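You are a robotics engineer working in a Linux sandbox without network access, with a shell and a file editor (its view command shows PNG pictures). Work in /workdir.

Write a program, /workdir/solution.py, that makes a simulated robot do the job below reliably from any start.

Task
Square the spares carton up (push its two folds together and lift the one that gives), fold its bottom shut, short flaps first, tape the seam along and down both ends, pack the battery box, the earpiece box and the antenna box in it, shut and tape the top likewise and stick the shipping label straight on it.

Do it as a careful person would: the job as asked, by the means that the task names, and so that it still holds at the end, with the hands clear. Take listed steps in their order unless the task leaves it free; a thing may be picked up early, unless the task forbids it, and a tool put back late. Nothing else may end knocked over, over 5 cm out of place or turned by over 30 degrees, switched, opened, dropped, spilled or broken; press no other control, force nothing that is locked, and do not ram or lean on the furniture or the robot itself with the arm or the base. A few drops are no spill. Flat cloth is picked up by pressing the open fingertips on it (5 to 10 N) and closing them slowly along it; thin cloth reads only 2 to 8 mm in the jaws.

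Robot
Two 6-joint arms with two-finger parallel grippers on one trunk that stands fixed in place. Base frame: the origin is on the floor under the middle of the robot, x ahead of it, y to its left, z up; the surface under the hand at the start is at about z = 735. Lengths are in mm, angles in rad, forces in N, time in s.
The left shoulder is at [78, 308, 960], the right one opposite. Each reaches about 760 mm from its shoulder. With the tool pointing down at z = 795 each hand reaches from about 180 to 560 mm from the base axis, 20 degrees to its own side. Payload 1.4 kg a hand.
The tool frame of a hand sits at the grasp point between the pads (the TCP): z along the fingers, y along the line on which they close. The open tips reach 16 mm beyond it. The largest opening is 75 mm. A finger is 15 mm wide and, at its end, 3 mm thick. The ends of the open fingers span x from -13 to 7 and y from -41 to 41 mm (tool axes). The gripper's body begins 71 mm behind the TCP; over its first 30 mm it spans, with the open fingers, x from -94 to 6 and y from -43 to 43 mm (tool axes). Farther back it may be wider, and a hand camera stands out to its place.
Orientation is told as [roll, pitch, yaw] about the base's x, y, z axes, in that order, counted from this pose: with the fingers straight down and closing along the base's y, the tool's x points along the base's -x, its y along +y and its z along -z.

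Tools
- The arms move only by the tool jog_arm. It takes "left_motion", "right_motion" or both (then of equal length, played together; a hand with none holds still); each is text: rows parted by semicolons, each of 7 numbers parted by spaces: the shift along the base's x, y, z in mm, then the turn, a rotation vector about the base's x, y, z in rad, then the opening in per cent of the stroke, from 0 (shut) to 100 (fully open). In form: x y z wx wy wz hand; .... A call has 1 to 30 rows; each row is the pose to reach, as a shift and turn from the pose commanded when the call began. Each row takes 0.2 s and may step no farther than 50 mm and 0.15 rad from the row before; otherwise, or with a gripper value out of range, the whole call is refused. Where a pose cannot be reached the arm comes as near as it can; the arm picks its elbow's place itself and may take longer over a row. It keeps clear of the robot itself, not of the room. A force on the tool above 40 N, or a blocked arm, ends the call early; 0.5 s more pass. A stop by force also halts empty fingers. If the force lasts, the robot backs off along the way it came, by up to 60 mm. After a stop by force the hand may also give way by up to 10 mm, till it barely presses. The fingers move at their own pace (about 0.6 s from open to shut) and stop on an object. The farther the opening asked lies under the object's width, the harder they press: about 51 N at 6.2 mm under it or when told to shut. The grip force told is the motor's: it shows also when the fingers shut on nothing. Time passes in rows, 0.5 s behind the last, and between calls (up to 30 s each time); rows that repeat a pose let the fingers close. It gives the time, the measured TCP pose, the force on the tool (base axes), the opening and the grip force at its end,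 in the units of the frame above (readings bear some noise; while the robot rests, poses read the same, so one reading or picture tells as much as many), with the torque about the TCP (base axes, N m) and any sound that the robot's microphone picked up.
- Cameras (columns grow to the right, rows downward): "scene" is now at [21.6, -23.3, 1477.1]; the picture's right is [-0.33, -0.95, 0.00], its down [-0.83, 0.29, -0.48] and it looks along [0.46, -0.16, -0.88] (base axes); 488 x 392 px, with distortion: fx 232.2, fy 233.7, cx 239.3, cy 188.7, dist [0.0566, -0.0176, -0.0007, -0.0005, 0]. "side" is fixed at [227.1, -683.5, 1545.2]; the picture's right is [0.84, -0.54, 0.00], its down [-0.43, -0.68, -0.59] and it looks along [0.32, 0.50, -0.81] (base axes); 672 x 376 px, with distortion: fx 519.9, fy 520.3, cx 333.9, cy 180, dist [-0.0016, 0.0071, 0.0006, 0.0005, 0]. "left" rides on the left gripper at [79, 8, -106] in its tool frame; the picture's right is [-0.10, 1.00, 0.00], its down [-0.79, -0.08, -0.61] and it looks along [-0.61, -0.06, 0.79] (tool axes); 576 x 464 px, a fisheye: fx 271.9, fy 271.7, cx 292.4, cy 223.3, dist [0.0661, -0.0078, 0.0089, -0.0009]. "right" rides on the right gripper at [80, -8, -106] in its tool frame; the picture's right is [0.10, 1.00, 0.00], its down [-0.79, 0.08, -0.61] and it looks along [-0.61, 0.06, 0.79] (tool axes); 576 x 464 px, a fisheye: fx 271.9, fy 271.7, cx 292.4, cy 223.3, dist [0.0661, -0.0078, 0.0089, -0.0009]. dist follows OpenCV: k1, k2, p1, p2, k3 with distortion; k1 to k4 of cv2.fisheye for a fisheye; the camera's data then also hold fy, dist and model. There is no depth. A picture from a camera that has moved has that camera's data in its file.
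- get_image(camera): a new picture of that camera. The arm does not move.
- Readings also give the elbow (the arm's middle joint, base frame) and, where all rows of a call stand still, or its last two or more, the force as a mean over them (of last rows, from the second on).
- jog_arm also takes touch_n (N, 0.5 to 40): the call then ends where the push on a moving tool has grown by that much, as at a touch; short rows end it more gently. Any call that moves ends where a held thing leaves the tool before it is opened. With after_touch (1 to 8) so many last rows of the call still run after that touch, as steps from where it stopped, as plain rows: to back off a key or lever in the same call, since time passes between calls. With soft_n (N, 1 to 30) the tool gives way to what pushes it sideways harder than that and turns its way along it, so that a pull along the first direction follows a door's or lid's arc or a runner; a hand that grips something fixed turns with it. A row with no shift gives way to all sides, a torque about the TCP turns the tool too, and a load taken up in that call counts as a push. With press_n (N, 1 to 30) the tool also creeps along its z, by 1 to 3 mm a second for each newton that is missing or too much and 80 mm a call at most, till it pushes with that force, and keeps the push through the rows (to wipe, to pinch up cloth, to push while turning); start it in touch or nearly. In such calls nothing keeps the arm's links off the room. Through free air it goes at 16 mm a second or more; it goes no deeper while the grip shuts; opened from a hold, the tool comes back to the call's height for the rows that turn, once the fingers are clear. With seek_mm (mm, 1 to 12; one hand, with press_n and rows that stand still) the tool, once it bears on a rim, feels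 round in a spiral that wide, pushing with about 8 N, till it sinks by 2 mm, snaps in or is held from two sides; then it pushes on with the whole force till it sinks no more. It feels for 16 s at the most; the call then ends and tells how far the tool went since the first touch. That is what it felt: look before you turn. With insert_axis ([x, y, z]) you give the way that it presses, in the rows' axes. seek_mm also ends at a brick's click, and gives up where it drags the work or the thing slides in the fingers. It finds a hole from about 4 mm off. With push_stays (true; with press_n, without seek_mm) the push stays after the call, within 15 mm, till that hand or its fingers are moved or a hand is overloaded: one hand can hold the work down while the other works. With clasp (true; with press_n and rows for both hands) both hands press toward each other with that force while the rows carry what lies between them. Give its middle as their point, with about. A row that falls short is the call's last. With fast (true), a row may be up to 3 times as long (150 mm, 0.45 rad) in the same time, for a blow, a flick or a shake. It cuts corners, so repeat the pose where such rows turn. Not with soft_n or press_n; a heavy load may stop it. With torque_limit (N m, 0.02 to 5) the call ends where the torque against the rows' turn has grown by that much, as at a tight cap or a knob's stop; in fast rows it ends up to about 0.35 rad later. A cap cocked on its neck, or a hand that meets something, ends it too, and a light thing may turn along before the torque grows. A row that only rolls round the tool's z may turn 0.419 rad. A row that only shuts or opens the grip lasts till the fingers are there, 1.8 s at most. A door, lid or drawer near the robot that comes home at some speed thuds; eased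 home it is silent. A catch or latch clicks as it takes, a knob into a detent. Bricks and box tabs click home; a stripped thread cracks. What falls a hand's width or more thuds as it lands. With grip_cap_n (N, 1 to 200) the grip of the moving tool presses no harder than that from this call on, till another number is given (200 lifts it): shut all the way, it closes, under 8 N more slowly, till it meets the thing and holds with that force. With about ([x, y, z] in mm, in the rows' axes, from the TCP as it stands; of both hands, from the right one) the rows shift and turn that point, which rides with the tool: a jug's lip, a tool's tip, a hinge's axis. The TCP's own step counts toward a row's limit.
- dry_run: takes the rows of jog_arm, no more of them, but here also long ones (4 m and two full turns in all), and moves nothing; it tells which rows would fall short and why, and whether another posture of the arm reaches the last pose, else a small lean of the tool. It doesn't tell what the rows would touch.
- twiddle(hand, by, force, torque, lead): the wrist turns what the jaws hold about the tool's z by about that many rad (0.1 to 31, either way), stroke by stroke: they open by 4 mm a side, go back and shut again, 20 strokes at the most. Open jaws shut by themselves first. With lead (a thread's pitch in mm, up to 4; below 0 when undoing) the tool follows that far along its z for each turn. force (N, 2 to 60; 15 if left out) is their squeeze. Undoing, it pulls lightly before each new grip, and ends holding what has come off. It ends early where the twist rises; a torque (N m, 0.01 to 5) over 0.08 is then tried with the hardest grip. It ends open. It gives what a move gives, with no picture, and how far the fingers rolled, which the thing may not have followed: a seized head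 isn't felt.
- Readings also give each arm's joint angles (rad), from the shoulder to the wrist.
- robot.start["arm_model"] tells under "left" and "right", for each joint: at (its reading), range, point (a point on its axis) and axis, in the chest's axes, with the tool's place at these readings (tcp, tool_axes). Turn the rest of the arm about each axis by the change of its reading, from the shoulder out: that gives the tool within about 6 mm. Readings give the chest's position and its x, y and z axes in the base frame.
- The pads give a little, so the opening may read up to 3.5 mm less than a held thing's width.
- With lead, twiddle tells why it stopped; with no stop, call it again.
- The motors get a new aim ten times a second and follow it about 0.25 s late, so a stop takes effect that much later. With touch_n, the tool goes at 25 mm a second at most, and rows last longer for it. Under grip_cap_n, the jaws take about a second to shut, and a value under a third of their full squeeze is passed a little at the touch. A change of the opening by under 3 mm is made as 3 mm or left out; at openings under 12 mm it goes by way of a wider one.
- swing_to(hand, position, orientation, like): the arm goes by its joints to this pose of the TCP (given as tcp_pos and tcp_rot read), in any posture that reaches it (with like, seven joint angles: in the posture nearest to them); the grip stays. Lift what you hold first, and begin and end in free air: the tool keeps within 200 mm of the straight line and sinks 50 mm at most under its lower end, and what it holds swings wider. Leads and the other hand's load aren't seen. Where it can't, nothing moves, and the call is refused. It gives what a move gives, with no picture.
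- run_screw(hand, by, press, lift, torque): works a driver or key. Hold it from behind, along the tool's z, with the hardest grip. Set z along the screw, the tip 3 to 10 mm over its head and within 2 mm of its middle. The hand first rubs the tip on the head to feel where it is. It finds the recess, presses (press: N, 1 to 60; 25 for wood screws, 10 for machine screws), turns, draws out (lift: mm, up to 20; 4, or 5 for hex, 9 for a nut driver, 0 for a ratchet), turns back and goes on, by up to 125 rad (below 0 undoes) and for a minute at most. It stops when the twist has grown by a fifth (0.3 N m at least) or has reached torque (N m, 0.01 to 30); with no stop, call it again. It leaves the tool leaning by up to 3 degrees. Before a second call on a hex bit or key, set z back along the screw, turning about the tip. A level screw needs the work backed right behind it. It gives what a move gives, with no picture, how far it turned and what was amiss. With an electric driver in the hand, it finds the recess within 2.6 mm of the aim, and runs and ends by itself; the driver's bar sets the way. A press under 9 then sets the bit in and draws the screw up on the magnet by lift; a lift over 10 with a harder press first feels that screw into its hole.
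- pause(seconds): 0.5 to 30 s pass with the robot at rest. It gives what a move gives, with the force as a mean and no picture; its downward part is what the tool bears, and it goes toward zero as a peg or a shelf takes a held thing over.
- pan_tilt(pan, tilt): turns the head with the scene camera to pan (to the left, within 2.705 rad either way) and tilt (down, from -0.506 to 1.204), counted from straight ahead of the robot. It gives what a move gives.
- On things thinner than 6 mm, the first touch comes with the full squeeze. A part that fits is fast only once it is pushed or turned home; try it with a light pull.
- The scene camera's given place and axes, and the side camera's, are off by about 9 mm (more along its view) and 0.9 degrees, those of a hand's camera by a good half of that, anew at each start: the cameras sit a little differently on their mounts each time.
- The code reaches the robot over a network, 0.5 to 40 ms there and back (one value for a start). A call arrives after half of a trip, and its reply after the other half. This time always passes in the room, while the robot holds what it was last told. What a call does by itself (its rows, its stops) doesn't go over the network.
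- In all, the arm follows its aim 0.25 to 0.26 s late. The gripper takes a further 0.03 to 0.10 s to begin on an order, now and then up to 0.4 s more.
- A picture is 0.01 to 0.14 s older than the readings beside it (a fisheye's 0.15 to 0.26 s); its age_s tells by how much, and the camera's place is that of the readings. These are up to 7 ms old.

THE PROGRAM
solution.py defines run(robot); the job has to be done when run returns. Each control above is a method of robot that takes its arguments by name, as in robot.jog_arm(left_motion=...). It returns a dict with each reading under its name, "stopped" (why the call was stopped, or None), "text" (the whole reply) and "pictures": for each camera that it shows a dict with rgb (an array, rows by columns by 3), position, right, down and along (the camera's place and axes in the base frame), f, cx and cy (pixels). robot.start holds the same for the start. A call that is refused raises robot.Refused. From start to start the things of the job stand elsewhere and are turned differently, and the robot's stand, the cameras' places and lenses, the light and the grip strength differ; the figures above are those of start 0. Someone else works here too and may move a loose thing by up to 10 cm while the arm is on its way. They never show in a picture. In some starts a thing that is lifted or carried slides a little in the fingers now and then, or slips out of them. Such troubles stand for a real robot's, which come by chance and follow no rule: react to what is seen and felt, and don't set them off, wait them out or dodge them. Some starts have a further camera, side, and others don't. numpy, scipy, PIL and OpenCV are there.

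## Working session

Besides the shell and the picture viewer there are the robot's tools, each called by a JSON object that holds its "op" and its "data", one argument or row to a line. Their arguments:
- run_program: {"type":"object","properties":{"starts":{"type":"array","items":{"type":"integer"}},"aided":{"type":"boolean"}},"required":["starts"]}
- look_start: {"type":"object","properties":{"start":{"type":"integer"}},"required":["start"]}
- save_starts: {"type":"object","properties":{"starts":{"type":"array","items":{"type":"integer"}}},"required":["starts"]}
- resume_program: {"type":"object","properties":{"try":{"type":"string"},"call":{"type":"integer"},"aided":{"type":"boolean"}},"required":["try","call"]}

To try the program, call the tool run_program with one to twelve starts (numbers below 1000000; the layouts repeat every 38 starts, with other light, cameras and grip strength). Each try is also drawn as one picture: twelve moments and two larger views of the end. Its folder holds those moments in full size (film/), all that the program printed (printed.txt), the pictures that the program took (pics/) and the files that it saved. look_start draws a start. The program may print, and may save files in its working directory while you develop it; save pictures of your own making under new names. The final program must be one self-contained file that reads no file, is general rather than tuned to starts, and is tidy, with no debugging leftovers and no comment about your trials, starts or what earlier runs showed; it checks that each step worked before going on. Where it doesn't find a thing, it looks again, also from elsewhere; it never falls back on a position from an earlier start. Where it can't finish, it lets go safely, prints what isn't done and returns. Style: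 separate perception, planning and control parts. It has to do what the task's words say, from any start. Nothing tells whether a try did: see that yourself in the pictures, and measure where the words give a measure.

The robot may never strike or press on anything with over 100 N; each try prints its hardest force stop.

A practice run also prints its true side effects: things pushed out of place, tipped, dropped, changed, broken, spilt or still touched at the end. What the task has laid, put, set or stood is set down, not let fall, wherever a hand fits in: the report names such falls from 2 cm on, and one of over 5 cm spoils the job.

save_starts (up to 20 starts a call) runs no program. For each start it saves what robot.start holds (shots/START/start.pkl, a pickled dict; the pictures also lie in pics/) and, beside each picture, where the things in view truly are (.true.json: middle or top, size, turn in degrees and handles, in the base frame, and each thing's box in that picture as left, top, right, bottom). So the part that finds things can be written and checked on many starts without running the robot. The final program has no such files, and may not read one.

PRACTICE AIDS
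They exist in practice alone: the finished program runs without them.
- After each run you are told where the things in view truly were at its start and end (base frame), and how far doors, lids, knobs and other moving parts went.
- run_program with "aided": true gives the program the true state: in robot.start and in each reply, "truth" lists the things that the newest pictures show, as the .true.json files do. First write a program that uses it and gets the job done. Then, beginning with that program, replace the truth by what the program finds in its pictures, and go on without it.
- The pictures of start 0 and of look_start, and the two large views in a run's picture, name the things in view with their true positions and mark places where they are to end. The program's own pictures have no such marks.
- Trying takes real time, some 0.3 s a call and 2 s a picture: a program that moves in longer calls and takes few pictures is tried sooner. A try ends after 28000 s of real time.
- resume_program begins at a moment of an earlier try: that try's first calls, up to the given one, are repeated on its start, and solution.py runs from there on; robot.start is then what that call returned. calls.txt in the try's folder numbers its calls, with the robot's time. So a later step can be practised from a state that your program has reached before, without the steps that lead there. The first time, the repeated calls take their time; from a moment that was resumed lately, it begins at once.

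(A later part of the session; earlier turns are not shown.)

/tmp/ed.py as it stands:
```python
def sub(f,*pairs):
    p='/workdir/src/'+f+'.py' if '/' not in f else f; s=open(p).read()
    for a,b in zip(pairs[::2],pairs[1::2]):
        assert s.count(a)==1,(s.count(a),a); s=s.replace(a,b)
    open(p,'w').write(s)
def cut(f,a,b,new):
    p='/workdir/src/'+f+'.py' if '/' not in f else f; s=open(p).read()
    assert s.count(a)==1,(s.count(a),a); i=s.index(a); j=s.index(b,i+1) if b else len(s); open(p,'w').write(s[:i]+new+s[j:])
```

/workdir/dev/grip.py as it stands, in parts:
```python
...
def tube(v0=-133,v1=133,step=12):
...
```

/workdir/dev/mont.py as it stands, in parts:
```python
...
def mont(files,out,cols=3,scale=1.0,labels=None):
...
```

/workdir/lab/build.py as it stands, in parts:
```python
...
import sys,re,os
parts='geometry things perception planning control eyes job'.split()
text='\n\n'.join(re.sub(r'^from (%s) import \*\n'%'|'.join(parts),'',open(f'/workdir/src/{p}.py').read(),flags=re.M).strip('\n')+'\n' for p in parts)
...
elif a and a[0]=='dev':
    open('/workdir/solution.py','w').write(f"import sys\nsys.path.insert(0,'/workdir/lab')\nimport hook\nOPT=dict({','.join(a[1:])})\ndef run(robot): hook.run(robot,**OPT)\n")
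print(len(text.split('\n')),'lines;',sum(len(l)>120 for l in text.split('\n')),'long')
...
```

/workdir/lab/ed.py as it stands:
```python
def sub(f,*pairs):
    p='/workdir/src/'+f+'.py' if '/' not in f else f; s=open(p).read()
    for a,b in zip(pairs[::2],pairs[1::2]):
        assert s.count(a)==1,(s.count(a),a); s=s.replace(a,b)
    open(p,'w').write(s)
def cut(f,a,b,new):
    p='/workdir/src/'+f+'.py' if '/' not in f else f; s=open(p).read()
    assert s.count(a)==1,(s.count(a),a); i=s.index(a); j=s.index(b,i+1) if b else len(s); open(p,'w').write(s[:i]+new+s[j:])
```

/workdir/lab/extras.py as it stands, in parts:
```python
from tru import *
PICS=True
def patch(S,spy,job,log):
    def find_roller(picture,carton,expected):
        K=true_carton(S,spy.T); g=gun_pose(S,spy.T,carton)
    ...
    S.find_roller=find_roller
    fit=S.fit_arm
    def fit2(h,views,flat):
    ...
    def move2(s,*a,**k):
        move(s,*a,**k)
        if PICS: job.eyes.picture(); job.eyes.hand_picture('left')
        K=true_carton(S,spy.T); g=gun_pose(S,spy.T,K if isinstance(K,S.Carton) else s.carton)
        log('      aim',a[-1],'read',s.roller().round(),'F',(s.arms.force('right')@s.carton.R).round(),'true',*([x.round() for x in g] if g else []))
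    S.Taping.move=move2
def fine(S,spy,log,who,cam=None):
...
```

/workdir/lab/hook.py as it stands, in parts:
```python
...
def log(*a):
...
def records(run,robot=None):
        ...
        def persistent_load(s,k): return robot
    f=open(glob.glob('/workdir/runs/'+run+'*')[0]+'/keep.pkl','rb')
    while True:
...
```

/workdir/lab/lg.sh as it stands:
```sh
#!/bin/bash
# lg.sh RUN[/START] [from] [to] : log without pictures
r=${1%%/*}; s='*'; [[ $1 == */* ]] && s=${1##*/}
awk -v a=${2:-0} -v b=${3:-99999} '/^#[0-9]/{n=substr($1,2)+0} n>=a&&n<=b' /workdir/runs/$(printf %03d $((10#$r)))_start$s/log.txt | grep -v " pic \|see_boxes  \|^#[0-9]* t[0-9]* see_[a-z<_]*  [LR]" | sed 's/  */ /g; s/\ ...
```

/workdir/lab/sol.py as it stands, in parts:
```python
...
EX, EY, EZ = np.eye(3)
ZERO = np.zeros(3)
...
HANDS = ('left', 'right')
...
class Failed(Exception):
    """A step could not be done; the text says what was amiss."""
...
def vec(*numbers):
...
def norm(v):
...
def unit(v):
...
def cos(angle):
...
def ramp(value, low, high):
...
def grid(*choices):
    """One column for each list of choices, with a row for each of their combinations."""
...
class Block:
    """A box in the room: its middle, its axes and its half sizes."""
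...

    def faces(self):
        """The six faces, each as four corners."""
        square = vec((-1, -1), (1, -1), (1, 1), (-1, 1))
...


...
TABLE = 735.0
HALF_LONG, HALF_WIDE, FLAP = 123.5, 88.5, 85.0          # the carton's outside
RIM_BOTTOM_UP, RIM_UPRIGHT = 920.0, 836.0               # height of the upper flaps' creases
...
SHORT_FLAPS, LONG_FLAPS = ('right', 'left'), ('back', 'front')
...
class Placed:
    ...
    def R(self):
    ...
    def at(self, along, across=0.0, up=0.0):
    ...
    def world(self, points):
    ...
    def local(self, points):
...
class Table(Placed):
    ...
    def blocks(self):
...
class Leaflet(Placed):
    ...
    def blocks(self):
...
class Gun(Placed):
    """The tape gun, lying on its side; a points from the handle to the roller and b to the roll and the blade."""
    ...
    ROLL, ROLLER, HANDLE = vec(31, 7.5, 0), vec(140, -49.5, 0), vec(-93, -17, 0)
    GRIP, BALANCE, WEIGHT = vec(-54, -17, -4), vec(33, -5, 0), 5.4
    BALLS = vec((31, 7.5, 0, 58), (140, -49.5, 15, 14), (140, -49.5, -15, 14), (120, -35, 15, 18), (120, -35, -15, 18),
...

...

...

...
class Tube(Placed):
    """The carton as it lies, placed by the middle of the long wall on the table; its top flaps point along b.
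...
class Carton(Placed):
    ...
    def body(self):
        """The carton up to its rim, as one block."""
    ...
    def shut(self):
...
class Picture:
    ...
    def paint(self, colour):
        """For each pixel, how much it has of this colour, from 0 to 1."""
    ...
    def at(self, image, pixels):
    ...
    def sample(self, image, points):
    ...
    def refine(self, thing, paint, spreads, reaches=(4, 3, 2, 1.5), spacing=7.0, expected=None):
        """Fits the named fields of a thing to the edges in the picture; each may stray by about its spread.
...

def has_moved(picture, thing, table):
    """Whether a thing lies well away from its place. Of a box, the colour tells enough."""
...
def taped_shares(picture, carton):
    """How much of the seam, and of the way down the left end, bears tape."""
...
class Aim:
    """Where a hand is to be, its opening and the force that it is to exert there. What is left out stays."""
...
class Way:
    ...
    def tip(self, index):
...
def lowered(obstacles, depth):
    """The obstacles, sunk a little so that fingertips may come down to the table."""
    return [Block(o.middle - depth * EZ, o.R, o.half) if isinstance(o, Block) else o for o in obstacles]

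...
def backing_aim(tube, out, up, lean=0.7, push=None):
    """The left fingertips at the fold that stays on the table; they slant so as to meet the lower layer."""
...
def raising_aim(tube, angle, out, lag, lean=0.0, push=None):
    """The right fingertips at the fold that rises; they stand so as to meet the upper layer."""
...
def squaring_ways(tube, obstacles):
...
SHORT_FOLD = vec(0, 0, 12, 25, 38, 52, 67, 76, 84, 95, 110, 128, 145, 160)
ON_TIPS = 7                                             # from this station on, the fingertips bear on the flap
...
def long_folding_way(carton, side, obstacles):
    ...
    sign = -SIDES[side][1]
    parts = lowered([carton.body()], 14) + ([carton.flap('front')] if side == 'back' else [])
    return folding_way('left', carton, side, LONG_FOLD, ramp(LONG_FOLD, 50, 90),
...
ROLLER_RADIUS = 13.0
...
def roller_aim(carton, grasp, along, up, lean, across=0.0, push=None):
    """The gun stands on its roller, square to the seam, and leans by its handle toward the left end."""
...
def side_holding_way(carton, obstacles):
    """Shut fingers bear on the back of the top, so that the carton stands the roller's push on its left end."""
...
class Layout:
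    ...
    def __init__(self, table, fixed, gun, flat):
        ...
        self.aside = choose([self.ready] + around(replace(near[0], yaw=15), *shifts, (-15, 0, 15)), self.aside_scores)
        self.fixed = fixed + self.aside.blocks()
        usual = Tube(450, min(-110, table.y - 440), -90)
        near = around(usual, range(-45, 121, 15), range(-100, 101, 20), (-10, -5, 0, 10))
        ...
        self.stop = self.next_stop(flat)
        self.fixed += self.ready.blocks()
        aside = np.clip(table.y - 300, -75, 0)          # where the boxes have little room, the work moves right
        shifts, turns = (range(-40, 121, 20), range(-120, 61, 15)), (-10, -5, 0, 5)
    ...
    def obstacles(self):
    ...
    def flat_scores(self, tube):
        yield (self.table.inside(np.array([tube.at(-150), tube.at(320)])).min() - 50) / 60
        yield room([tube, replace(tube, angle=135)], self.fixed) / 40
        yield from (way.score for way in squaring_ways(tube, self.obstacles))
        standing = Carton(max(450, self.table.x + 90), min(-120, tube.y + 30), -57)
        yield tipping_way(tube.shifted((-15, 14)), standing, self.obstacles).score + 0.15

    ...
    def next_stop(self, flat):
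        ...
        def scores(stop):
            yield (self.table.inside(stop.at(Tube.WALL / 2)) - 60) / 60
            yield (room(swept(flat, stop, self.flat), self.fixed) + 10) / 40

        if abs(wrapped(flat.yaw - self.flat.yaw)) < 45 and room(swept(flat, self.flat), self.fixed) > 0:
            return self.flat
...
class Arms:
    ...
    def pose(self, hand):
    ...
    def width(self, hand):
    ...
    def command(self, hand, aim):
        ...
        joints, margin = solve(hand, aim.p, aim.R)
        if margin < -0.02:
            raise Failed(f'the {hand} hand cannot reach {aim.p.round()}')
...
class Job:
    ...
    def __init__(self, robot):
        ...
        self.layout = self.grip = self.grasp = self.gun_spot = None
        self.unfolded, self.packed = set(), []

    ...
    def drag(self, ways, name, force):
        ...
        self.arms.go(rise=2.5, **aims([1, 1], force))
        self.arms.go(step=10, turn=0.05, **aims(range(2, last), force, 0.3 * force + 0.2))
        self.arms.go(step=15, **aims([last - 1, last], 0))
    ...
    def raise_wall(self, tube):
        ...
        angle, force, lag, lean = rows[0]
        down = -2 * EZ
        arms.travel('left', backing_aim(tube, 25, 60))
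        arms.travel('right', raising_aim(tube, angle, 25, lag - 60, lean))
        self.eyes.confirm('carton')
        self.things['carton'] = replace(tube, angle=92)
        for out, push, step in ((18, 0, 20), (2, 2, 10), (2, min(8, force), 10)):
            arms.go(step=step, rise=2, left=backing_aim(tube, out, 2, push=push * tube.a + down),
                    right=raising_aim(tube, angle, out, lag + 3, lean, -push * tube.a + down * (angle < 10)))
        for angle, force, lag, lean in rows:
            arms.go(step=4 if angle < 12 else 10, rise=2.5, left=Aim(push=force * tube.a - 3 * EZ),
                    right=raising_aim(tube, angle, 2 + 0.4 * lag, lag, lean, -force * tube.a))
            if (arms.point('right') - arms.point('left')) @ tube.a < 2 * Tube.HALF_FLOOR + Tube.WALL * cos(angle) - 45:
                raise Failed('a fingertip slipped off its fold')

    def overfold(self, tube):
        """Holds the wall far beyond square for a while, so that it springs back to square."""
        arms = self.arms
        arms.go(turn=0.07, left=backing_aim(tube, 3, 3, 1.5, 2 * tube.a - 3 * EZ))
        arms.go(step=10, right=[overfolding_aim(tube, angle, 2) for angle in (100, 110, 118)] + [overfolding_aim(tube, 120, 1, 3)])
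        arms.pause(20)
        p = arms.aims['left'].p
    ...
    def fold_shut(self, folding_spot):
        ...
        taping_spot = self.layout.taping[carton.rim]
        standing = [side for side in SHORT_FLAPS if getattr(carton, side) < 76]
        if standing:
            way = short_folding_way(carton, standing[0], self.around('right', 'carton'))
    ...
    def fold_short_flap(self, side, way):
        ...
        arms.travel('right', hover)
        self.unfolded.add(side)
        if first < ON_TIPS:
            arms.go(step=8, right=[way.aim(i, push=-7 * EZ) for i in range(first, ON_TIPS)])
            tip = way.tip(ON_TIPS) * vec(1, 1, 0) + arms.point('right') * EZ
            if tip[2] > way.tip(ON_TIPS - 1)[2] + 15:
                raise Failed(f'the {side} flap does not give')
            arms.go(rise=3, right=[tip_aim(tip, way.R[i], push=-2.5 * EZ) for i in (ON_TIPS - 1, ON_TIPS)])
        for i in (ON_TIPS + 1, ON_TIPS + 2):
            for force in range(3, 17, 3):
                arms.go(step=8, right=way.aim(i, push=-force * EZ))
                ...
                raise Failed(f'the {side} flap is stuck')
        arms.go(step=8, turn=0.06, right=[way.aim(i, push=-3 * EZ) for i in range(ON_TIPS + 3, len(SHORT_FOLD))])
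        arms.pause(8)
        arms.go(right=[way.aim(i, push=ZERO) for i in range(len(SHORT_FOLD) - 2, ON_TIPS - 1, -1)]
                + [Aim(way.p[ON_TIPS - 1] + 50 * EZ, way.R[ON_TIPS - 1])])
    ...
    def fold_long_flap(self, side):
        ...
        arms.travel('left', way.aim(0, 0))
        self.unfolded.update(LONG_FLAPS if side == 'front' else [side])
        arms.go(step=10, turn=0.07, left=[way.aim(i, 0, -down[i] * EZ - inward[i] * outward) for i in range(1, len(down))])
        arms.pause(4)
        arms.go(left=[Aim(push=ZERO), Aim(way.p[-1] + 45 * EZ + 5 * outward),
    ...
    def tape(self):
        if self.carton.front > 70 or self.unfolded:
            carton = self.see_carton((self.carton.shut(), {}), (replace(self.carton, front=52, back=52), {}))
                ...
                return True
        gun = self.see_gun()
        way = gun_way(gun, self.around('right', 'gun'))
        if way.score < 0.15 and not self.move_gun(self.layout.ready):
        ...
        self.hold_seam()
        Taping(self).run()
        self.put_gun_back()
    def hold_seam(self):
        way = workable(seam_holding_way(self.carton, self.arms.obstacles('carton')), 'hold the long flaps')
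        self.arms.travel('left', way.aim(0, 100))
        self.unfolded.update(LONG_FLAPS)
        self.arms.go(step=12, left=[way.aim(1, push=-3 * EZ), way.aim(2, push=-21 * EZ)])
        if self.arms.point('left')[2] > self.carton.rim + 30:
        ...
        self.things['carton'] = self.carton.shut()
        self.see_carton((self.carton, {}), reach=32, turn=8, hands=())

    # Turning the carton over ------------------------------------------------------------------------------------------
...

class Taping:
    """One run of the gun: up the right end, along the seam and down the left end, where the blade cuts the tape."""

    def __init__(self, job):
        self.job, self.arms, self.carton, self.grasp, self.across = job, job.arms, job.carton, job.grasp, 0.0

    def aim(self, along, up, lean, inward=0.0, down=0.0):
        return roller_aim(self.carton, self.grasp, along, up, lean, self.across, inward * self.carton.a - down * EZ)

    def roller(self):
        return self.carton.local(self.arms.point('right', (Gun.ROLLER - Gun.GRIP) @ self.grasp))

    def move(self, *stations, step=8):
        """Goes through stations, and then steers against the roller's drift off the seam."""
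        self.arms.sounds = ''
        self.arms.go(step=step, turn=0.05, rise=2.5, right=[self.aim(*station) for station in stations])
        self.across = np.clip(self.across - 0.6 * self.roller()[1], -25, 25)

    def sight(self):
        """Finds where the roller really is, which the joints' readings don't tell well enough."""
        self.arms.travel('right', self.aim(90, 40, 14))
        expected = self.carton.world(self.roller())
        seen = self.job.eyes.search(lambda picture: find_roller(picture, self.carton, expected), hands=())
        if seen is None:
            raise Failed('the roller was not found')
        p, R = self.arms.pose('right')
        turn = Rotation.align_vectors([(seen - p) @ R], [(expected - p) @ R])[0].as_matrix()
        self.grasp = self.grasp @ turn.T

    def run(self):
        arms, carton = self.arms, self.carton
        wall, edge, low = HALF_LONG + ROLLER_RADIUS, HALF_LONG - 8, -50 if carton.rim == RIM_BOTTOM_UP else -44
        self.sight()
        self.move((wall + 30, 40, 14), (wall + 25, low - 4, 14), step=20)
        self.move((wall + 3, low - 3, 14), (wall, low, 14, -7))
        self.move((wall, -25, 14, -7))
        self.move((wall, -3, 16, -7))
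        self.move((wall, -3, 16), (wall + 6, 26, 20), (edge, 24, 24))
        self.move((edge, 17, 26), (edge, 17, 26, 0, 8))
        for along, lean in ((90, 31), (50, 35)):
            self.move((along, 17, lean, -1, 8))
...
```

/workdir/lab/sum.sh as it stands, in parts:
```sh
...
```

```bash
cd /workdir; export OMP_NUM_THREADS=1 PYTHONPATH=$PYTHONPATH:lab:tmp; cat > tmp/e.py <<'E'
from ed import *
cut('perception','def find_roller(',None,'''def find_roller(picture, roller, axes):
    """The roller of the gun, which is held with these axes, by the edges of the tape that runs down to it and round it."""
    across = axes[:, 2]
    below = unit(np.cross(roller - picture.camera.position, across))
    side, height = grid((-1, 1), range(0, 60, 3))[:, :, None]
    rim = np.r_[(vec(-11.5, -6.5, 0) + 24 * side * EZ + height * vec(-0.49, 0.87, 0)) @ axes.T,
                13.5 * below + np.arange(-21, 22, 2)[:, None] * across]
    outward = np.r_[side * across, [below] * 22]
    places = roller + grid(range(-45, 46), range(-14, 15, 2)).T @ [across, below]
    deep, inner, outer = (places[:, None] + rim + by * outward for by in (-8, -2.5, 2.5))
    colour = picture.sample(picture.rgb, inner)
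    step, blur = (np.sqrt(ramp(norm(picture.sample(picture.rgb, points) - colour) / (colour.mean(-1) + 30), 0, 1))
                  for points in (outer, deep))
    scores = ((step - blur * np.abs(outward @ across)) * (0.3 + 0.7 * picture.sample(picture.paint('tape'), deep))).mean(1)
    return places[scores.argmax()] if scores.max() > 0.2 else None
''')
sub('geometry','''    def faces(self):
        """The six faces''','''    def sunk(self, depth):
        return Block(self.middle - depth * EZ, self.R, self.half)

    def faces(self):
        """The six faces''')
sub('things','vec(33, -5, 0), 5.4','vec(33, -5, 0), 4.4')
sub('planning','''    """The obstacles, sunk a little so that fingertips may come down to the table."""
    return [Block(o.middle - depth * EZ, o.R, o.half) if isinstance(o, Block) else o for o in obstacles]''',
'''    """The obstacles, with the table sunk a little so that fingertips may come down to it."""
    return [o.sunk(depth) if isinstance(o, Block) and o.middle[2] < TABLE else o for o in obstacles]''',
"lowered([carton.body()], 14) +","[carton.body().sunk(14)] +",
'''        self.fixed = fixed + self.aside.blocks()
''','''        self.early = fixed + self.aside.blocks()        # what stands about while the carton lies
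''',
"        self.fixed += self.ready.blocks()\n","        self.fixed = self.early + self.ready.blocks()\n",
'''angle=135)], self.fixed) / 40
        yield from (way.score for way in squaring_ways(tube, self.obstacles))''','''angle=135)], self.early) / 40
        yield from (way.score for way in squaring_ways(tube, self.early + self.table.blocks()))''',
"standing, self.obstacles).score + 0.15","standing, self.early + self.table.blocks()).score + 0.15",
"self.flat), self.fixed) + 10","self.flat), self.early) + 10",
"self.flat), self.fixed) > 0","self.flat), self.early) > 0")
sub('control','margin < -0.02','margin < -0.12')
sub('job','0.3 * force + 0.2','0.45 * force + 0.2',
"self.unfolded, self.packed = set(), []","self.unfolded, self.springy, self.packed, self.heard_tape = set(), set(), [], False")
cut('job','''        down = -2 * EZ
''','''    def overfold(''','''        arms.travel('left', backing_aim(tube, 25, 60))
        arms.travel('right', raising_aim(tube, angle, 25, lag - 60, lean))
        self.eyes.confirm('carton')
        self.things['carton'] = replace(tube, angle=92)
        for out, push, down, step in ((18, 0, 3, 20), (2, 3, 3, 10), (2, 0.3 * force, 6, 10), (2, 0.6 * force, 7, 10)):
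            arms.go(step=step, rise=2, left=backing_aim(tube, out, 0, push=push * tube.a - down * EZ),
                    right=raising_aim(tube, angle, out, lag + 3, lean, -push * tube.a - 2 * EZ * (angle < 10)))
            self.check_folds(tube, angle)
        for angle, force, lag, lean in rows:
            arms.go(step=4 if angle < 12 else 10, rise=2.5, left=Aim(push=force * tube.a - (3 + force / 6) * EZ),
                    right=raising_aim(tube, angle, 2 + 0.4 * lag, lag, lean, -force * tube.a))
            self.check_folds(tube, angle)

    def check_folds(self, tube, angle):
        left, right = (tube.local(self.arms.point(hand))[0] for hand in HANDS)
        if right - left < 2 * Tube.HALF_FLOOR + Tube.WALL * cos(angle) - 45:
            raise Failed('a fingertip slipped off its fold')

''')
sub('job',"""        standing = [side for side in SHORT_FLAPS if getattr(carton, side) < 76]
        if standing:""","""        standing = [side for side in SHORT_FLAPS if getattr(carton, side) < 76 or side in self.springy]
        if standing and carton.back < 30:""",
"""        arms.go(step=8, turn=0.06, right=[way.aim(i, push=-3 * EZ) for i in range(ON_TIPS + 3, len(SHORT_FOLD))])
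        arms.pause(8)
""","""        down = np.interp(SHORT_FOLD, (110, 160), (3, 5 if angle < 60 else 7.5))
        arms.go(step=8, turn=0.06, right=[way.aim(i, push=-down[i] * EZ) for i in range(ON_TIPS + 3, len(down))])
        arms.pause(10)
        self.springy.discard(side)
""")
cut('job',"""        self.unfolded.update(LONG_FLAPS if side == 'front' else [side])""","""        arms.pause(4)""",
"""        self.unfolded.add(side)
        aims = [way.aim(i, 0, -down[i] * EZ - inward[i] * outward) for i in range(len(down))]
        for first, last in ((1, 1), (2, 4), (5, 5), (6, 9)):
            arms.go(step=10, turn=0.07, left=aims[first:last + 1])
            if last < 9 and arms.point('left')[2] > way.tip(last)[2] + 18:
                self.springy.update(SHORT_FLAPS)
                raise Failed(f'the {side} flap does not give')
        self.unfolded.remove(side)
""")
cut('job',"""        if self.carton.front > 70 or self.unfolded:""","""        gun = self.see_gun()
        way = gun_way""","""        carton = self.see_carton(*[(self.carton.shut(), {})] * bool(self.unfolded), (replace(self.carton, front=52, back=50), {}))
        if self.heard_tape and carton.front > 80 and min(taped_shares(self.eyes.picture(), carton)) > 0.85:
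            self.heard_tape, self.unfolded = False, set()
            return True
""")
sub('job',"        Taping(self).run()","        self.heard_tape = Taping(self).run()",
"""        self.arms.travel('left', way.aim(0, 100))
""","""        self.arms.travel('left', way.aim(0, 100))
        self.eyes.confirm('carton')
""",
"""        self.see_carton((self.carton, {}), reach=32, turn=8, hands=())
""","")
cut('job','class Taping:','def run(robot)','''class Taping:
    """One run of the gun: up the right end, along the seam and down the left end, where the blade cuts the tape.

    A station is the roller's place along the seam and above the rim, the gun's lean, and its push along a and down.
    """
    WALL, TOP = HALF_LONG + ROLLER_RADIUS, 4 + ROLLER_RADIUS

    def __init__(self, job):
        self.eyes, self.arms, self.carton, self.grasp, self.lead = job.eyes, job.arms, job.carton, job.grasp, ZERO
        self.low = -56 if job.carton.rim == RIM_BOTTOM_UP else -44

    def aim(self, along, up, lean, push=0.0, down=0.0):
        along, across, up = vec(along, 0, up) + self.lead
        return roller_aim(self.carton, self.grasp, along, up, lean, across, push * self.carton.a - down * EZ)

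    def roller(self):
        return self.carton.local(self.arms.point('right', (Gun.ROLLER - Gun.GRIP) @ self.grasp))

    def move(self, *stations, step=8):
        """Goes through stations and tells what was heard. The next move makes up for the roller's drift."""
        self.arms.sounds = ''
        self.arms.go(step=step, turn=0.05, rise=2.5, right=[self.aim(*station) for station in stations])
        if self.arms.width('right') < 15:
            raise Failed('the tape gun slipped out of the fingers')
        free = np.abs(self.arms.aims['right'].push @ self.carton.R) < 2
        self.lead = np.clip(self.lead + 0.6 * free * (vec(stations[-1][0], 0, stations[-1][1]) - self.roller()), -25, 25)
        return self.arms.sounds

    def sight(self):
        """Finds how far the roller really is to the side of the seam, as the gun sags in the fingers."""
        self.arms.travel('right', self.aim(90, 45, 14))
        (p, R), expected = self.arms.pose('right'), self.carton.world(self.roller())
        seen = self.eyes.search(lambda picture: find_roller(picture, expected, R @ self.grasp.T), hands=())
        carton = self.eyes.search(lambda picture: find_again(picture, self.carton), hands=())
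        if seen is None or carton is None:
            raise Failed('the roller or the seam was not found')
        seen = expected + (seen - expected) @ carton.b * carton.b
        turn = Rotation.align_vectors([(seen - p) @ R], [(expected - p) @ R])[0].as_matrix()
        self.carton, self.grasp = carton, self.grasp @ turn.T

    def climb(self):
        wall, low = self.WALL, self.low - 5
        self.move((wall + 30, 45, 14), (wall + 25, low - 4, 14), step=20)
        self.move((wall + 16, low - 4, 14))
        heard = self.move((wall + 3, low - 3, 14), (wall, low, 14, -7.5)) + self.move((wall, -34, 14, -7.5))
        if 'rip' not in heard:
            heard = self.move((wall, -34, 14, -9.5), (wall, low, 14, -9.5)) + self.move((wall, -34, 14, -9.5))
        self.move((wall, -10, 16, -7.5))
        self.move((wall, -10, 16), (wall + 3, 20, 20), (HALF_LONG - 8, 22, 24), (HALF_LONG - 10, self.TOP, 26),
                  (HALF_LONG - 10, self.TOP, 26, 0, 7))
        self.carton = replace(self.carton, rim=self.carton.rim + np.clip(self.roller()[2] - self.TOP, -15, 10))
        return 'rip' in heard

    def cross(self, *places):
        for along in places:
            self.move((along, self.TOP, np.interp(along, (-100, 50, 115), (42, 35, 26)), -0.5, 7))

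    def descend(self):
        wall = -self.WALL
        for along in (-112, -128, -140, -152):
            self.move((along, self.TOP, 42, 0, 6))
            if self.roller()[2] < -3:
                break
        self.lead = self.lead * vec(0, 1, 1)
        heard = self.move((wall, -24, 43), (wall, -24, 43, 6.5, 1)) + self.move((wall, -36, 44, 6.5, 1))
        heard += self.move((wall, self.low, 44, 6.5, 1))
        for lean in range(41, 25, -3):
            if 'snap' in self.move((wall, self.low, lean, 6.5, 1)):
                break
        self.move((wall, self.low, lean), (wall - 35, self.low + 8, 35), (wall - 35, 50, 35), step=15)
        return 'rip' in heard

    def run(self):
        """Tells whether the tape was heard to unwind on both ends."""
        arms, a, b = self.arms, self.carton.a, self.carton.b
        way = workable(side_holding_way(self.carton, arms.obstacles('carton')), 'hold the carton')
        self.sight()
        started = self.climb()
        self.cross(90, 50)
        p = arms.aims['left'].p
        arms.go(left=[Aim(p - 20 * a, push=ZERO), Aim(p + 25 * EZ - 80 * a + 30 * b)])
        arms.travel('left', Aim(way.p[2] + 60 * EZ + 90 * b - 40 * a, way.R[2], 0))
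        self.cross(10, -35, -80)
        arms.go(left=[Aim(way.p[2] + 40 * EZ + 30 * b), way.aim(2), way.aim(2, push=-18 * EZ)])
        ended = self.descend()
        arms.go(left=[Aim(push=ZERO), Aim(way.p[2] + 30 * EZ + 40 * b)])
        arms.rest(['left'])
        return started and ended


''')
sub('perception','def has_moved(','''def find_again(picture, carton):
    """The carton where it was, more exactly, though a hand may hide much of it."""
    carton, shown, fitting = picture.refine(carton, picture.paint('brown'), dict(x=6, y=6, yaw=3), (6, 4, 2, 1.5))
    return carton if shown > 30 and fitting > 0.45 else None


def has_moved(''')
sub('lab/extras.py','PICS=True','PICS=False')
cut('lab/extras.py','    def find_roller(','    fit=S.fit_arm','''    fr=S.find_roller
    def find_roller(picture,expected,axes):
        seen=fr(picture,expected,axes); K=true_carton(S,spy.T)
        if isinstance(K,S.Carton): log('   ROLLER read',K.local(expected),'seen',None if seen is None else K.local(seen),'true',*(gun_pose(S,spy.T,K) or []))
        return seen
    S.find_roller=find_roller
''')
sub('lab/extras.py','        move(s,*a,**k)\n','        r=move(s,*a,**k)\n',"if g else []))\n","if g else []),r); return r\n")
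E
python3 tmp/e.py; sed -i 's/PICS=False/PICS=True/; s/job.eyes.picture(); job.eyes.hand_picture(.left.)/job.eyes.picture()/' lab/extras.py; sed -i "s/        if not hasattr(job.eyes,'mounts').*/        for k,v in dict(springy=set(),heard_tape=False).items(): vars(job).setdefault(k,v)/" lab/hook.py; python3 lab/build.py dev "resume=('087_start1',326)" upto=6; cat lab/laytest.py
```

```text
2538 lines; 21 long
import sys,time; sys.path.insert(0,'/workdir/lab')
from lays import *
L=get(); ch=S.choose; got=[]
def choose(c,f):
    b=ch(c,f); v=list(f(b)); got.append('%s%d:%.2f'%(f.__name__[:4],np.argmin(v),min(v)) if min(v)<0.35 else ''); return b
S.choose=choose
for i in [int(a) for a in sys.argv[1:]] or range(38):
  l=L[i]; t=time.time(); got.clear(); Y=S.Layout(l['table'],l['leaflet'].blocks()+l['feeder'].blocks(),l['gun'],l['flat'])
  print(i,'%.0fs'%(time.time()-t),'%d %d'%(l['table'].x,l['table'].y),'2spots' if Y.aside!=Y.ready else '',*filter(None,got),flush=True)
```

```bash
cd /workdir; export OMP_NUM_THREADS=1 PYTHONPATH=$PYTHONPATH:lab:tmp; (python3 lab/laytest.py > tmp/lay.out 2>&1 &) ; echo started
```

```text
started
```

{"op": "resume_program", "data": {
  "try": "087_start1",
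  "call": 326,
  "aided": true
}}

```text
start 1: the program crashed; ended at 554 s after 0 calls; force stops 0; side effects: none; picture: runs/088_start1/film.png
truly, at the start (base frame, mm): battery box middle [393.0, 47.0, 749.0], turned 164.0 degrees; spares carton inside top [483.0, -117.0, 823.0], turned -118.0 degrees; earpiece box middle [531.0, 100.0, 751.0], turned 120.0 degrees; antenna box middle [410.0, 171.0, 748.0], turned 145.0 degrees; shipping label middle [673.0, 112.0, 810.0], turned -71.0 degrees; spares carton back bottom flap middle [360.0, -244.0, 747.0], turned to 0.0 degrees (shut 90.0, open 0.0); spares carton front bottom flap middle [440.0, -94.0, 737.0], turned to 0.0 degrees (shut 90.0, open 0.0); spares carton left bottom flap middle [460.0, -65.0, 744.0], turned to 0.0 degrees (shut 90.0, open 0.0); spares carton right bottom flap middle [347.0, -277.0, 740.0], turned to -0.0 degrees (shut 90.0, open 0.0); spares carton back wall middle [443.0, -288.0, 747.0], turned to 178.0 degrees (shut 90.0, open 0.0); spares carton left wall middle [539.0, -107.0, 744.0], turned to 2.0 degrees (shut 90.0, open 0.0); spares carton right wall middle [426.0, -319.0, 740.0], turned to 2.0 degrees (shut 90.0, open 0.0); spares carton back top flap middle [525.0, -332.0, 747.0], turned to 0.0 degrees (shut 90.0, open 0.0); spares carton front top flap middle [605.0, -183.0, 737.0], turned to 0.0 degrees (shut 90.0, open 0.0); spares carton left top flap middle [619.0, -150.0, 744.0], turned to 0.0 degrees (shut 90.0, open 0.0); spares carton right top flap middle [505.0, -362.0, 740.0], turned to -0.0 degrees (shut 90.0, open 0.0)
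truly, at the end (base frame, mm): spares carton middle [422.0, -237.0, 871.0], turned -42.0 degrees; battery box middle [343.0, 135.0, 749.0], turned 172.0 degrees; spares carton inside top [480.0, -173.0, 916.0], turned -42.0 degrees; earpiece box middle [534.0, 125.0, 751.0], turned 118.0 degrees; antenna box middle [409.0, 195.0, 748.0], turned 146.0 degrees; shipping label middle [673.0, 112.0, 810.0], turned -71.0 degrees; red tape gun middle [467.0, -605.0, 764.0], turned 37.0 degrees; spares carton front bottom flap middle [445.0, -212.0, 948.0], turned to 52.8 degrees (shut 90.0, open 0.0); spares carton front top flap middle [423.0, -237.0, 778.0], turned to 0.9 degrees (shut 90.0, open 0.0); spares carton right bottom flap middle [535.0, -224.0, 919.0], turned to 89.0 degrees (shut 90.0, open 0.0); spares carton right wall middle [568.0, -252.0, 871.0], turned to 92.1 degrees (shut 90.0, open 0.0)
truly, parts that move: spares carton back bottom flap turns from 90 (shut) to 0 (open) degrees: 0 at the start, -10.3 to 79.8 on the way, 45.2 at the end; spares carton front bottom flap turns from 90 (shut) to 0 (open) degrees: 0 at the start, -0.1 to 90.3 on the way, 52.8 at the end; spares carton left bottom flap turns from 90 (shut) to 0 (open) degrees: 0 at the start, 0 to 148.9 on the way, 90 at the end; spares carton right bottom flap turns from 90 (shut) to 0 (open) degrees: -0 at the start, -0 to 147.5 on the way, 89 at the end; spares carton back wall turns from 90 (shut) to 0 (open) degrees: 178 at the start, 47.4 to 178 on the way, 87.9 at the end; spares carton left wall turns from 90 (shut) to 0 (open) degrees: 2 at the start, 2 to 132.6 on the way, 92.1 at the end; spares carton right wall turns from 90 (shut) to 0 (open) degrees: 2 at the start, 2 to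 132.6 on the way, 92.1 at the end; spares carton back top flap turns from 90 (shut) to 0 (open) degrees: 0 at the start, -0.6 to 3.5 on the way, 1.8 at the end
Traceback (most recent call last):
  File "solution.py", line 5, in run
    def run(robot): hook.run(robot,**OPT)
                    ~~~~~~~~^^^^^^^^^^^^^
  File "/workdir/lab/hook.py", line 55, in run
    n,first,job=[k for k in records(resume[0],spy) if k[0]==resume[1]][-1]; spy.n=n
                ~~~~~~~~~~~~~~~~~~~~~~~~~~~~~~~~~~~~~~~~~~~~~~~~~~~~~~^^^^
IndexError: list index out of range
```

```bash
cd /workdir; sed -i "s#glob.glob('/workdir/runs/'+run+'\*')\[0\]+'/keep.pkl'#'/workdir/runs/'+run+'/keep.pkl'#" lab/hook.py; grep -n keep.pkl lab/hook.py; cat tmp/lay.out
```

```text
46:    f=open('/workdir/runs/'+run+'/keep.pkl','rb')
86:    plan=job.plan; keepf=open('keep.pkl','ab')
0 2s 301 219 
1 2s 303 269 
2 2s 300 218 2spots
3 5s 403 219 
4 2s 250 370  flat4:0.32
5 2s 250 270 
6 2s 300 220 
7 2s 300 270 
8 2s 250 220 
9 2s 250 320 
10 2s 300 270 
11 2s 300 220 
12 2s 250 220  flat1:0.31
13 2s 300 220 2spots
14 2s 252 317 
15 2s 250 370 
16 2s 250 320 
17 2s 250 270 
18 2s 353 168 2spots
19 2s 200 270 
20 2s 300 270  flat4:0.32
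21 2s 250 220 2spots
22 2s 250 220 
23 2s 200 320 
24 2s 250 220 
25 2s 250 220 
26 2s 300 220 
27 2s 203 217  flat2:0.27
28 2s 250 320 
29 2s 300 320 
30 2s 250 270 
31 4s 400 270 
32 2s 300 320 
33 2s 300 170 
34 2s 300 220 
35 2s 250 320 
36 2s 250 270 
37 2s 200 320 
```

{"op": "resume_program", "data": {
  "try": "087_start1",
  "call": 326,
  "aided": true
}}

```text
start 1: the program ran to its end; ended at 984 s after 309 calls; force stops 0; side effects: none; picture: runs/089_start1/film.png
truly, at the start (base frame, mm): battery box middle [393.0, 47.0, 749.0], turned 164.0 degrees; spares carton inside top [483.0, -117.0, 823.0], turned -118.0 degrees; earpiece box middle [531.0, 100.0, 751.0], turned 120.0 degrees; antenna box middle [410.0, 171.0, 748.0], turned 145.0 degrees; shipping label middle [673.0, 112.0, 810.0], turned -71.0 degrees; spares carton back bottom flap middle [360.0, -244.0, 747.0], turned to 0.0 degrees (shut 90.0, open 0.0); spares carton front bottom flap middle [440.0, -94.0, 737.0], turned to 0.0 degrees (shut 90.0, open 0.0); spares carton left bottom flap middle [460.0, -65.0, 744.0], turned to 0.0 degrees (shut 90.0, open 0.0); spares carton right bottom flap middle [347.0, -277.0, 740.0], turned to -0.0 degrees (shut 90.0, open 0.0); spares carton back wall middle [443.0, -288.0, 747.0], turned to 178.0 degrees (shut 90.0, open 0.0); spares carton left wall middle [539.0, -107.0, 744.0], turned to 2.0 degrees (shut 90.0, open 0.0); spares carton right wall middle [426.0, -319.0, 740.0], turned to 2.0 degrees (shut 90.0, open 0.0); spares carton back top flap middle [525.0, -332.0, 747.0], turned to 0.0 degrees (shut 90.0, open 0.0); spares carton front top flap middle [605.0, -183.0, 737.0], turned to 0.0 degrees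 (shut 90.0, open 0.0); spares carton left top flap middle [619.0, -150.0, 744.0], turned to 0.0 degrees (shut 90.0, open 0.0); spares carton right top flap middle [505.0, -362.0, 740.0], turned to -0.0 degrees (shut 90.0, open 0.0)
truly, at the end (base frame, mm): spares carton middle [436.0, -240.0, 871.0], turned -34.0 degrees; battery box middle [343.0, 135.0, 749.0], turned 172.0 degrees; spares carton inside top [484.0, -167.0, 916.0], turned -34.0 degrees; earpiece box middle [534.0, 125.0, 751.0], turned 118.0 degrees; antenna box middle [409.0, 195.0, 748.0], turned 146.0 degrees; shipping label middle [673.0, 112.0, 810.0], turned -71.0 degrees; red tape gun middle [464.0, -601.0, 764.0], turned 38.0 degrees; spares carton front bottom flap middle [460.0, -204.0, 922.0], turned to 90.2 degrees (shut 90.0, open 0.0); spares carton front top flap middle [436.0, -240.0, 778.0], turned to -0.5 degrees (shut 90.0, open 0.0); spares carton right bottom flap middle [550.0, -211.0, 918.0], turned to 90.0 degrees (shut 90.0, open 0.0); spares carton right wall middle [586.0, -235.0, 871.0], turned to 90.0 degrees (shut 90.0, open 0.0); spares carton left bottom flap middle [419.0, -124.0, 918.0], turned to 90.0 degrees (shut 90.0, open 0.0)
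truly, parts that move: spares carton back bottom flap turns from 90 (shut) to 0 (open) degrees: 0 at the start, 0 to 90.3 on the way, 90.3 at the end; spares carton front bottom flap turns from 90 (shut) to 0 (open) degrees: 0 at the start, 0 to 90.3 on the way, 90.2 at the end; spares carton left bottom flap turns from 90 (shut) to 0 (open) degrees: 0 at the start, 0 to 90.2 on the way, 90 at the end; spares carton right bottom flap turns from 90 (shut) to 0 (open) degrees: -0 at the start, -0 to 90.2 on the way, 90 at the end; spares carton back wall turns from 90 (shut) to 0 (open) degrees: 178 at the start, 87.9 to 178 on the way, 90 at the end; spares carton left wall turns from 90 (shut) to 0 (open) degrees: 2 at the start, 2 to 92.1 on the way, 90 at the end; spares carton right wall turns from 90 (shut) to 0 (open) degrees: 2 at the start, 2 to 92.1 on the way, 90 at the end; spares carton back top flap turns from 90 (shut) to 0 (open) degrees: 0 at the start, -0.2 to 1.8 on the way, 1.1 at the end
#347 Trouble: the roller or the seam was not found.
#633 Not done: tape the bottom; turn the carton over; pack the boxes; fold the top shut; tape t
```

```bash
cd /workdir; lab/sum.sh 89; W=170 lab/lg.sh 89/1 326 428 | grep -v "^#.* R\[.*w21.. *\({.*}\)\? *$" | sed 's/\. / /g; s/\.\]/]/g'
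```

```text
1: | 5@326 [the roller or the seam was not found.] @353 @425 @496 @564 [Not done: tape the bottom; turn the carton over; pack the boxes; fold ] END @634 t981 real677
 SEE carton 481 -168 -41.4 B sk-0.6 LRFB 92 92 53 48 | true 480 -173 -42.0 B sk2.1 LRFB ? 89 53 ?
 SEE gun 472 -598 37.2 | true 467 -605 37.0
#329 t559 take_gun R[436 -635 829] F[-6 8 1] w45.5 | 480 -173 -42.0 B sk2.1 LRFB ? 89 53 ?
#331 t560 take_gun R[437 -637 760] F[3 -3 1] w45.5 | 480 -173 -42.0 B sk2.1 LRFB ? ? ? ?
#334 t565 tape R[448 -633 861] F[0 0 0] STOP stopped in row 3 (right hand): the held thing left the tool; the commanded pose is now the measured one {'stopped in row 3 (r
#335 t566 tape R[447 -632 864] F[-5 8 -1] 
#336 t571 hold_seam L[406 -113 1023] F[-4 6 -1] w75.0 | 478 -170 -42.0 B sk2.1 LRFB 90 89 53 45
#338 t573 hold_seam L[400 -105 931] F[-1 2 19] w75.0 | 478 -170 -42.0 B sk1.9 LRFB 90 90 90 90
#339 t581 sight R[527 -236 1191] F[-3 1 -3] 
#340 t582 sight R[547 -215 1194] F[-4 0 -4] 
 ROLLER read [114.2 26.2 91.2] seen None true
 ROLLER read [114.2 26.2 91.2] seen None true
 ROLLER read [114.2 26.2 91.2] seen None true
!! Trouble: the roller or the seam was not found.
#348 t589 let_go L[412 -119 963] F[0 0 0] w75.0 | 478 -170 -42.0 B sk2.0 LRFB 90 89 67 68
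#349 t590 let_go L[380 -88 981] F[4 -4 0] w75.0 | 465 -158 -41.0 B sk0.1 LRFB 90 89 53 53
#350 t592 let_go L[369 -78 1045] F[2 0 -1] w75.0 
#351 t594 let_go R[542 -216 1156] F[-1 1 -1] 
#352 t595 let_go R[512 -245 1175] F[0 1 -1] 
#353 t596 let_go R[499 -256 1242] F[-2 1 -4] 
== 5 tape the bottom @353 t596 cpu3 real45
#355 t600 see_carton swing_to R[297 -533 999] F[3 -3 1] 
 SEE carton 469 -157 -41.0 B sk-0.9 LRFB 90 91 54 55 | true 465 -159 -41.0 B sk0.1 LRFB ? 89 53 ?
 SEE gun 469 -608 38.4 | true 464 -616 38.0
#359 t608 take_gun R[435 -645 830] F[-5 8 0] w45.4 | 465 -159 -41.0 B sk0.1 LRFB ? ? ? ?
#361 t609 take_gun R[435 -647 760] F[-2 2 1] w45.4 
#362 t611 take_gun R[436 -648 758] F[0 0 0] w21.8 | 465 -159 -41.0 B sk0.0 LRFB ? ? ? ?
#363 t612 take_gun R[436 -646 779] F[-1 0 -5] w21.8 | 465 -159 -41.0 B sk0.1 LRFB ? ? ? ?
#365 t617 hold_seam L[394 -101 1018] F[-4 6 -1] w75.0 | 465 -158 -41.0 B sk0.1 LRFB 90 89 53 53
#367 t620 hold_seam L[388 -93 933] F[2 0 19] w75.0 | 466 -158 -41.0 B sk0.0 LRFB 90 90 90 90
#368 t627 sight R[533 -205 1153] F[3 0 -2] w21.8 | 466 -158 -41.0 B sk-0.1 LRFB 90 90 90 90
 ROLLER read [94 4.7 45.7] seen [94 -2.3 45.7] true [90.6 -3.7 49.2] [13.8 0.8 -1 ]
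 aim (161.5, -65, 14) read [163 0 -61] F [0 1 -1] true [162 1 -57] [14 3 1] 
 aim (152.5, -65, 14) read [152 -1 -70] F [-0 -1 1] true [151 2 -66] [13 3 -2] 
#375 t633 move R[564 -231 1046] F[10 -6 -3] w21.8 | 464 -156 -41.0 B sk-0.1 LRFB 90 90 90 90
 aim (136.5, -61, 14, -7.5) read [126 2 -62] F [-7 -0 -0] true [136 2 -58] [14 3 -0] 
#377 t634 move R[561 -229 1066] F[5 -4 -5] w21.8 | 458 -152 -41.0 B sk0.0 LRFB 90 90 90 90
 aim (136.5, -34, 14, -7.5) read [120 -2 -41] F [-7 -0 1] true [137 -1 -37] [12 2 0] 
#379 t636 move R[561 -226 1056] F[5 -5 -2] w21.8 | 461 -152 -40.0 B sk-0.1 LRFB 90 90 90 90
 aim (136.5, -61, 14, -9.5) read [119 5 -52] F [-8 0 -2] true [137 -0 -46] [14 3 1] 
#381 t637 move R[557 -225 1067] F[4 -3 -6] w22.0 | 456 -148 -40.0 B sk0.0 LRFB 90 90 90 90
 aim (136.5, -34, 14, -9.5) read [111 1 -41] F [-8 -1 1] true [136 -1 -35] [12 3 0] 
#383 t638 move R[552 -223 1093] F[4 -4 -6] w22.0 {'heard': 'rip'} 
 aim (136.5, -10, 16, -7.5) read [113 -2 -15] F [-6 -1 1] true [135 -4 -10] [14 3 -0] rip
#385 t642 move R[515 -195 1113] F[2 1 5] w21.8 {'heard': 'rip, rip'} | 464 -155 -40.0 B sk0.0 LRFB 90 90 90 90
 aim (113.5, 17.0, 26, 0, 7) read [105 -9 12] F [0 0 -6] true [110 -7 18] [25 2 -1] rip, rip
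 aim (90, 17.0, np.float64(29.46153846153846), -0.5, 7) read [93 -3 17] F [-1 0 -7] true [99 -2 18] [30 2 -2] rip
#389 t646 move R[455 -131 1099] F[3 -1 3] w21.8 {'heard': 'rip'} | 464 -155 -40.0 B sk-0.1 LRFB 90 90 90 90
 aim (50, 17.0, np.float64(35.0), -0.5, 7) read [51 1 16] F [-1 -0 -6] true [56 3 17] [36 2 -1] rip
#391 t648 run L[356 -28 974] F[1 -2 -1] w75.0 
#392 t650 run L[516 13 1002] F[-8 0 -1] 
 aim (10, 17.0, np.float64(36.86666666666667), -0.5, 7) read [11 1 16] F [-1 -1 -6] true [17 3 18] [38 2 -0] rip
 aim (-35, 17.0, np.float64(38.96666666666667), -0.5, 7) read [-35 -1 17] F [-0 0 -6] true [-31 3 17] [39 1 1] rip
 aim (-80, 17.0, np.float64(41.06666666666667), -0.5, 7) read [-79 -1 17] F [-1 0 -6] true [-74 3 17] [42 1 0] rip
#399 t659 run L[483 -78 929] F[2 -1 15] 
 aim (-112, 17.0, 42, 0, 6) read [-106 -3 17] F [-1 -0 -5] true [-101 4 17] [44 1 0] rip
 aim (-128, 17.0, 42, 0, 6) read [-139 -4 2] F [1 1 -4] true [-136 0 -2] [41 -1 1] 
 aim (-140, 17.0, 42, 0, 6) read [-146 -16 -19] F [-1 -1 0] true [-142 -10 -21] [41 -5 2] 
#406 t665 move R[310 13 1053] F[-3 0 -5] w21.8 | 468 -160 -39.0 B sk-0.1 LRFB 90 90 90 90
 aim (-136.5, -24, 43, 6.5, 1) read [-127 15 -15] F [5 -1 -1] true [-136 27 -19] [44 2 -1] 
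 aim (-136.5, -36, 44, 6.5, 1) read [-127 7 -33] F [5 -1 0] true [-135 18 -35] [46 2 -1] 
 aim (-136.5, -56, 44, 6.5, 1) read [-128 2 -54] F [6 -0 -1] true [-136 15 -57] [45 2 -1] snap, rip
#412 t668 move R[304 0 1015] F[-5 4 -4] w21.8 | 468 -160 -39.0 B sk0.0 LRFB 90 90 90 90
 aim (-136.5, -56, 41, 6.5, 1) read [-127 0 -56] F [5 -0 -1] true [-135 12 -60] [43 2 -1] 
#414 t669 move R[311 -7 1019] F[-4 3 -7] w21.8 {'heard': 'snap'} | 470 -162 -39.0 B sk0.0 LRFB 90 90 90 90
 aim (-136.5, -56, 38, 6.5, 1) read [-124 -1 -56] F [5 -1 -0] true [-137 11 -59] [41 1 -0] snap
#416 t672 move R[291 14 1133] F[1 -1 -6] w21.8 | 470 -162 -39.0 B sk-0.1 LRFB 90 90 90 90
 aim (-171.5, 50, 35) read [-170 9 49] F [-1 -2 1] true [-178 23 44] [35 4 -1] 
#418 t674 run L[513 -53 969] F[0 0 -2] 
#419 t677 run L[328 378 1008] F[3 0 2] 
#422 t689 put_gun_back R[434 -648 817] F[-8 11 -3] w21.8 | 470 -163 -39.0 B sk-0.1 LRFB ? ? ? ?
#424 t691 put_gun R[435 -648 762] F[-6 10 -2] w21.8 | 470 -163 -39.0 B sk0.0 LRFB ? ? ? ?
#425 t694 put_gun R[433 -646 808] F[-1 3 -1] w44.9 | 470 -163 -39.0 B sk-0.1 LRFB ? ? ? ?
== 5 tape the bottom @425 t694 cpu8 real198
 SEE carton 474 -161 -38.6 B sk-1.0 LRFB 90 90 90 90 | true 470 -163 -39.0 B sk-0.1 LRFB ? 90 90 ?
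 SEE gun 469 -605 38.2 | true 464 -612 38.0
```

```bash
cd /workdir; export OMP_NUM_THREADS=1 PYTHONPATH=$PYTHONPATH:lab:tmp; cat > tmp/r4.py <<'E'
from vv import *
E=eyes('89/1'); ims=[];lab=[]
for n in(394,396,398,405,427):
    e=E[min(E,key=lambda k:abs(k-n))]; K=tr(e,'carton'); P=pic(e); g=gun_pose(S,e['truth'],K)
    ims.append(draw(P,[],3,(K.at(-50,0,0),75),[K.world(g[0])] if g else [])); lab.append(e['id'])
for n,e in E.items():
    if e['who']=='tape': print(n,taped_shares(pic(e),e['things']['carton']))
fs=sorted(glob.glob(rundir('89/1')+'/film/*')); print([f.split('/')[-1] for f in fs])
mont(ims,'/tmp/v.png',5,1,lab)
E
python3 tmp/r4.py;  W=170 lab/lg.sh 89/1 428 640 | grep "aim (-\?136.5\|ROLLER" | sed 's/\. / /g; s/\.\]/]/g' | grep -v "41, 6.5\|38, 6.5"
```

```text
['00_554s.png', '01_667s.png', '02_759s.png', '03_825s.png', '04_846s.png', '05_861s.png', '06_914s.png', '07_921s.png', '08_930s.png', '09_944s.png', '10_950s.png', '11_984s.png']
 ROLLER read [92 4.2 47.6] seen [90.7 2.2 46.1] true [87.4 -0.5 52.3] [13.8 0.9 0.2]
 aim (136.5, -61, 14, -7.5) read [127 1 -63] F [-7 -0 0] true [135 1 -59] [13 2 -1] 
 aim (136.5, -34, 14, -7.5) read [120 -1 -41] F [-7 -1 1] true [136 -1 -36] [12 1 -1] 
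 aim (136.5, -61, 14, -9.5) read [118 4 -50] F [-8 1 -2] true [137 -0 -45] [14 2 -0] 
 aim (136.5, -34, 14, -9.5) read [112 1 -40] F [-8 -1 0] true [136 -3 -34] [13 1 -1] 
 aim (136.5, -10, 16, -7.5) read [113 -1 -15] F [-6 -1 1] true [136 -6 -11] [14 1 1] rip
 aim (-136.5, -24, 43, 6.5, 1) read [-127 15 -15] F [5 -0 -1] true [-136 23 -18] [45 1 -2] 
 aim (-136.5, -36, 44, 6.5, 1) read [-127 5 -35] F [5 -1 -0] true [-136 13 -38] [46 0 -1] rip
 aim (-136.5, -56, 44, 6.5, 1) read [-127 4 -54] F [5 -1 -0] true [-134 12 -57] [46 -0 -1] 
 ROLLER read [92 4.1 48.4] seen [92 2.1 48.4] true [89 -0.6 52.1] [14.4 1 -0 ]
 aim (136.5, -61, 14, -7.5) read [125 2 -58] F [-6 1 -2] true [136 2 -53] [13 2 -1] 
 aim (136.5, -34, 14, -7.5) read [120 -1 -42] F [-7 0 0] true [137 -2 -38] [13 1 1] 
 aim (136.5, -61, 14, -9.5) read [118 5 -55] F [-8 -0 -2] true [136 -0 -50] [14 2 -1] 
 aim (136.5, -34, 14, -9.5) read [110 1 -41] F [-8 -1 0] true [137 -2 -36] [13 1 0] 
 aim (136.5, -10, 16, -7.5) read [112 0 -13] F [-6 -1 0] true [136 -3 -9] [15 1 2] rip
 aim (-136.5, -24, 43, 6.5, 1) read [-132 13 -16] F [6 -1 -1] true [-136 16 -19] [43 1 1] 
 aim (-136.5, -36, 44, 6.5, 1) read [-131 3 -34] F [6 -1 -0] true [-136 10 -38] [44 1 -1] rip
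 aim (-136.5, -56, 44, 6.5, 1) read [-131 1 -55] F [6 -0 -1] true [-136 8 -59] [44 1 -1] 
 ROLLER read [92.2 5.4 48.7] seen [90.9 2.4 47.2] true [87.6 0.2 52.2] [14.1 0.9 0.3]
 aim (136.5, -61, 14, -7.5) read [126 3 -61] F [-7 -0 -0] true [135 1 -58] [13 2 1] 
 aim (136.5, -34, 14, -7.5) read [120 1 -40] F [-7 -1 1] true [137 1 -36] [13 2 -2] 
 aim (136.5, -61, 14, -9.5) read [117 4 -54] F [-8 -0 -2] true [136 2 -49] [14 2 0] 
 aim (136.5, -34, 14, -9.5) read [110 -0 -40] F [-8 -1 0] true [136 -2 -36] [13 2 -0] 
 aim (136.5, -10, 16, -7.5) read [113 -3 -15] F [-6 -0 0] true [136 -6 -11] [14 1 1] rip
 aim (-136.5, -24, 43, 6.5, 1) read [-132 14 -16] F [6 -0 -1] true [-136 16 -19] [43 1 1] 
 aim (-136.5, -36, 44, 6.5, 1) read [-132 5 -34] F [6 -1 -0] true [-137 9 -37] [44 1 1] rip
 aim (-136.5, -56, 44, 6.5, 1) read [-132 3 -52] F [7 0 -1] true [-137 6 -55] [44 2 0] 
```

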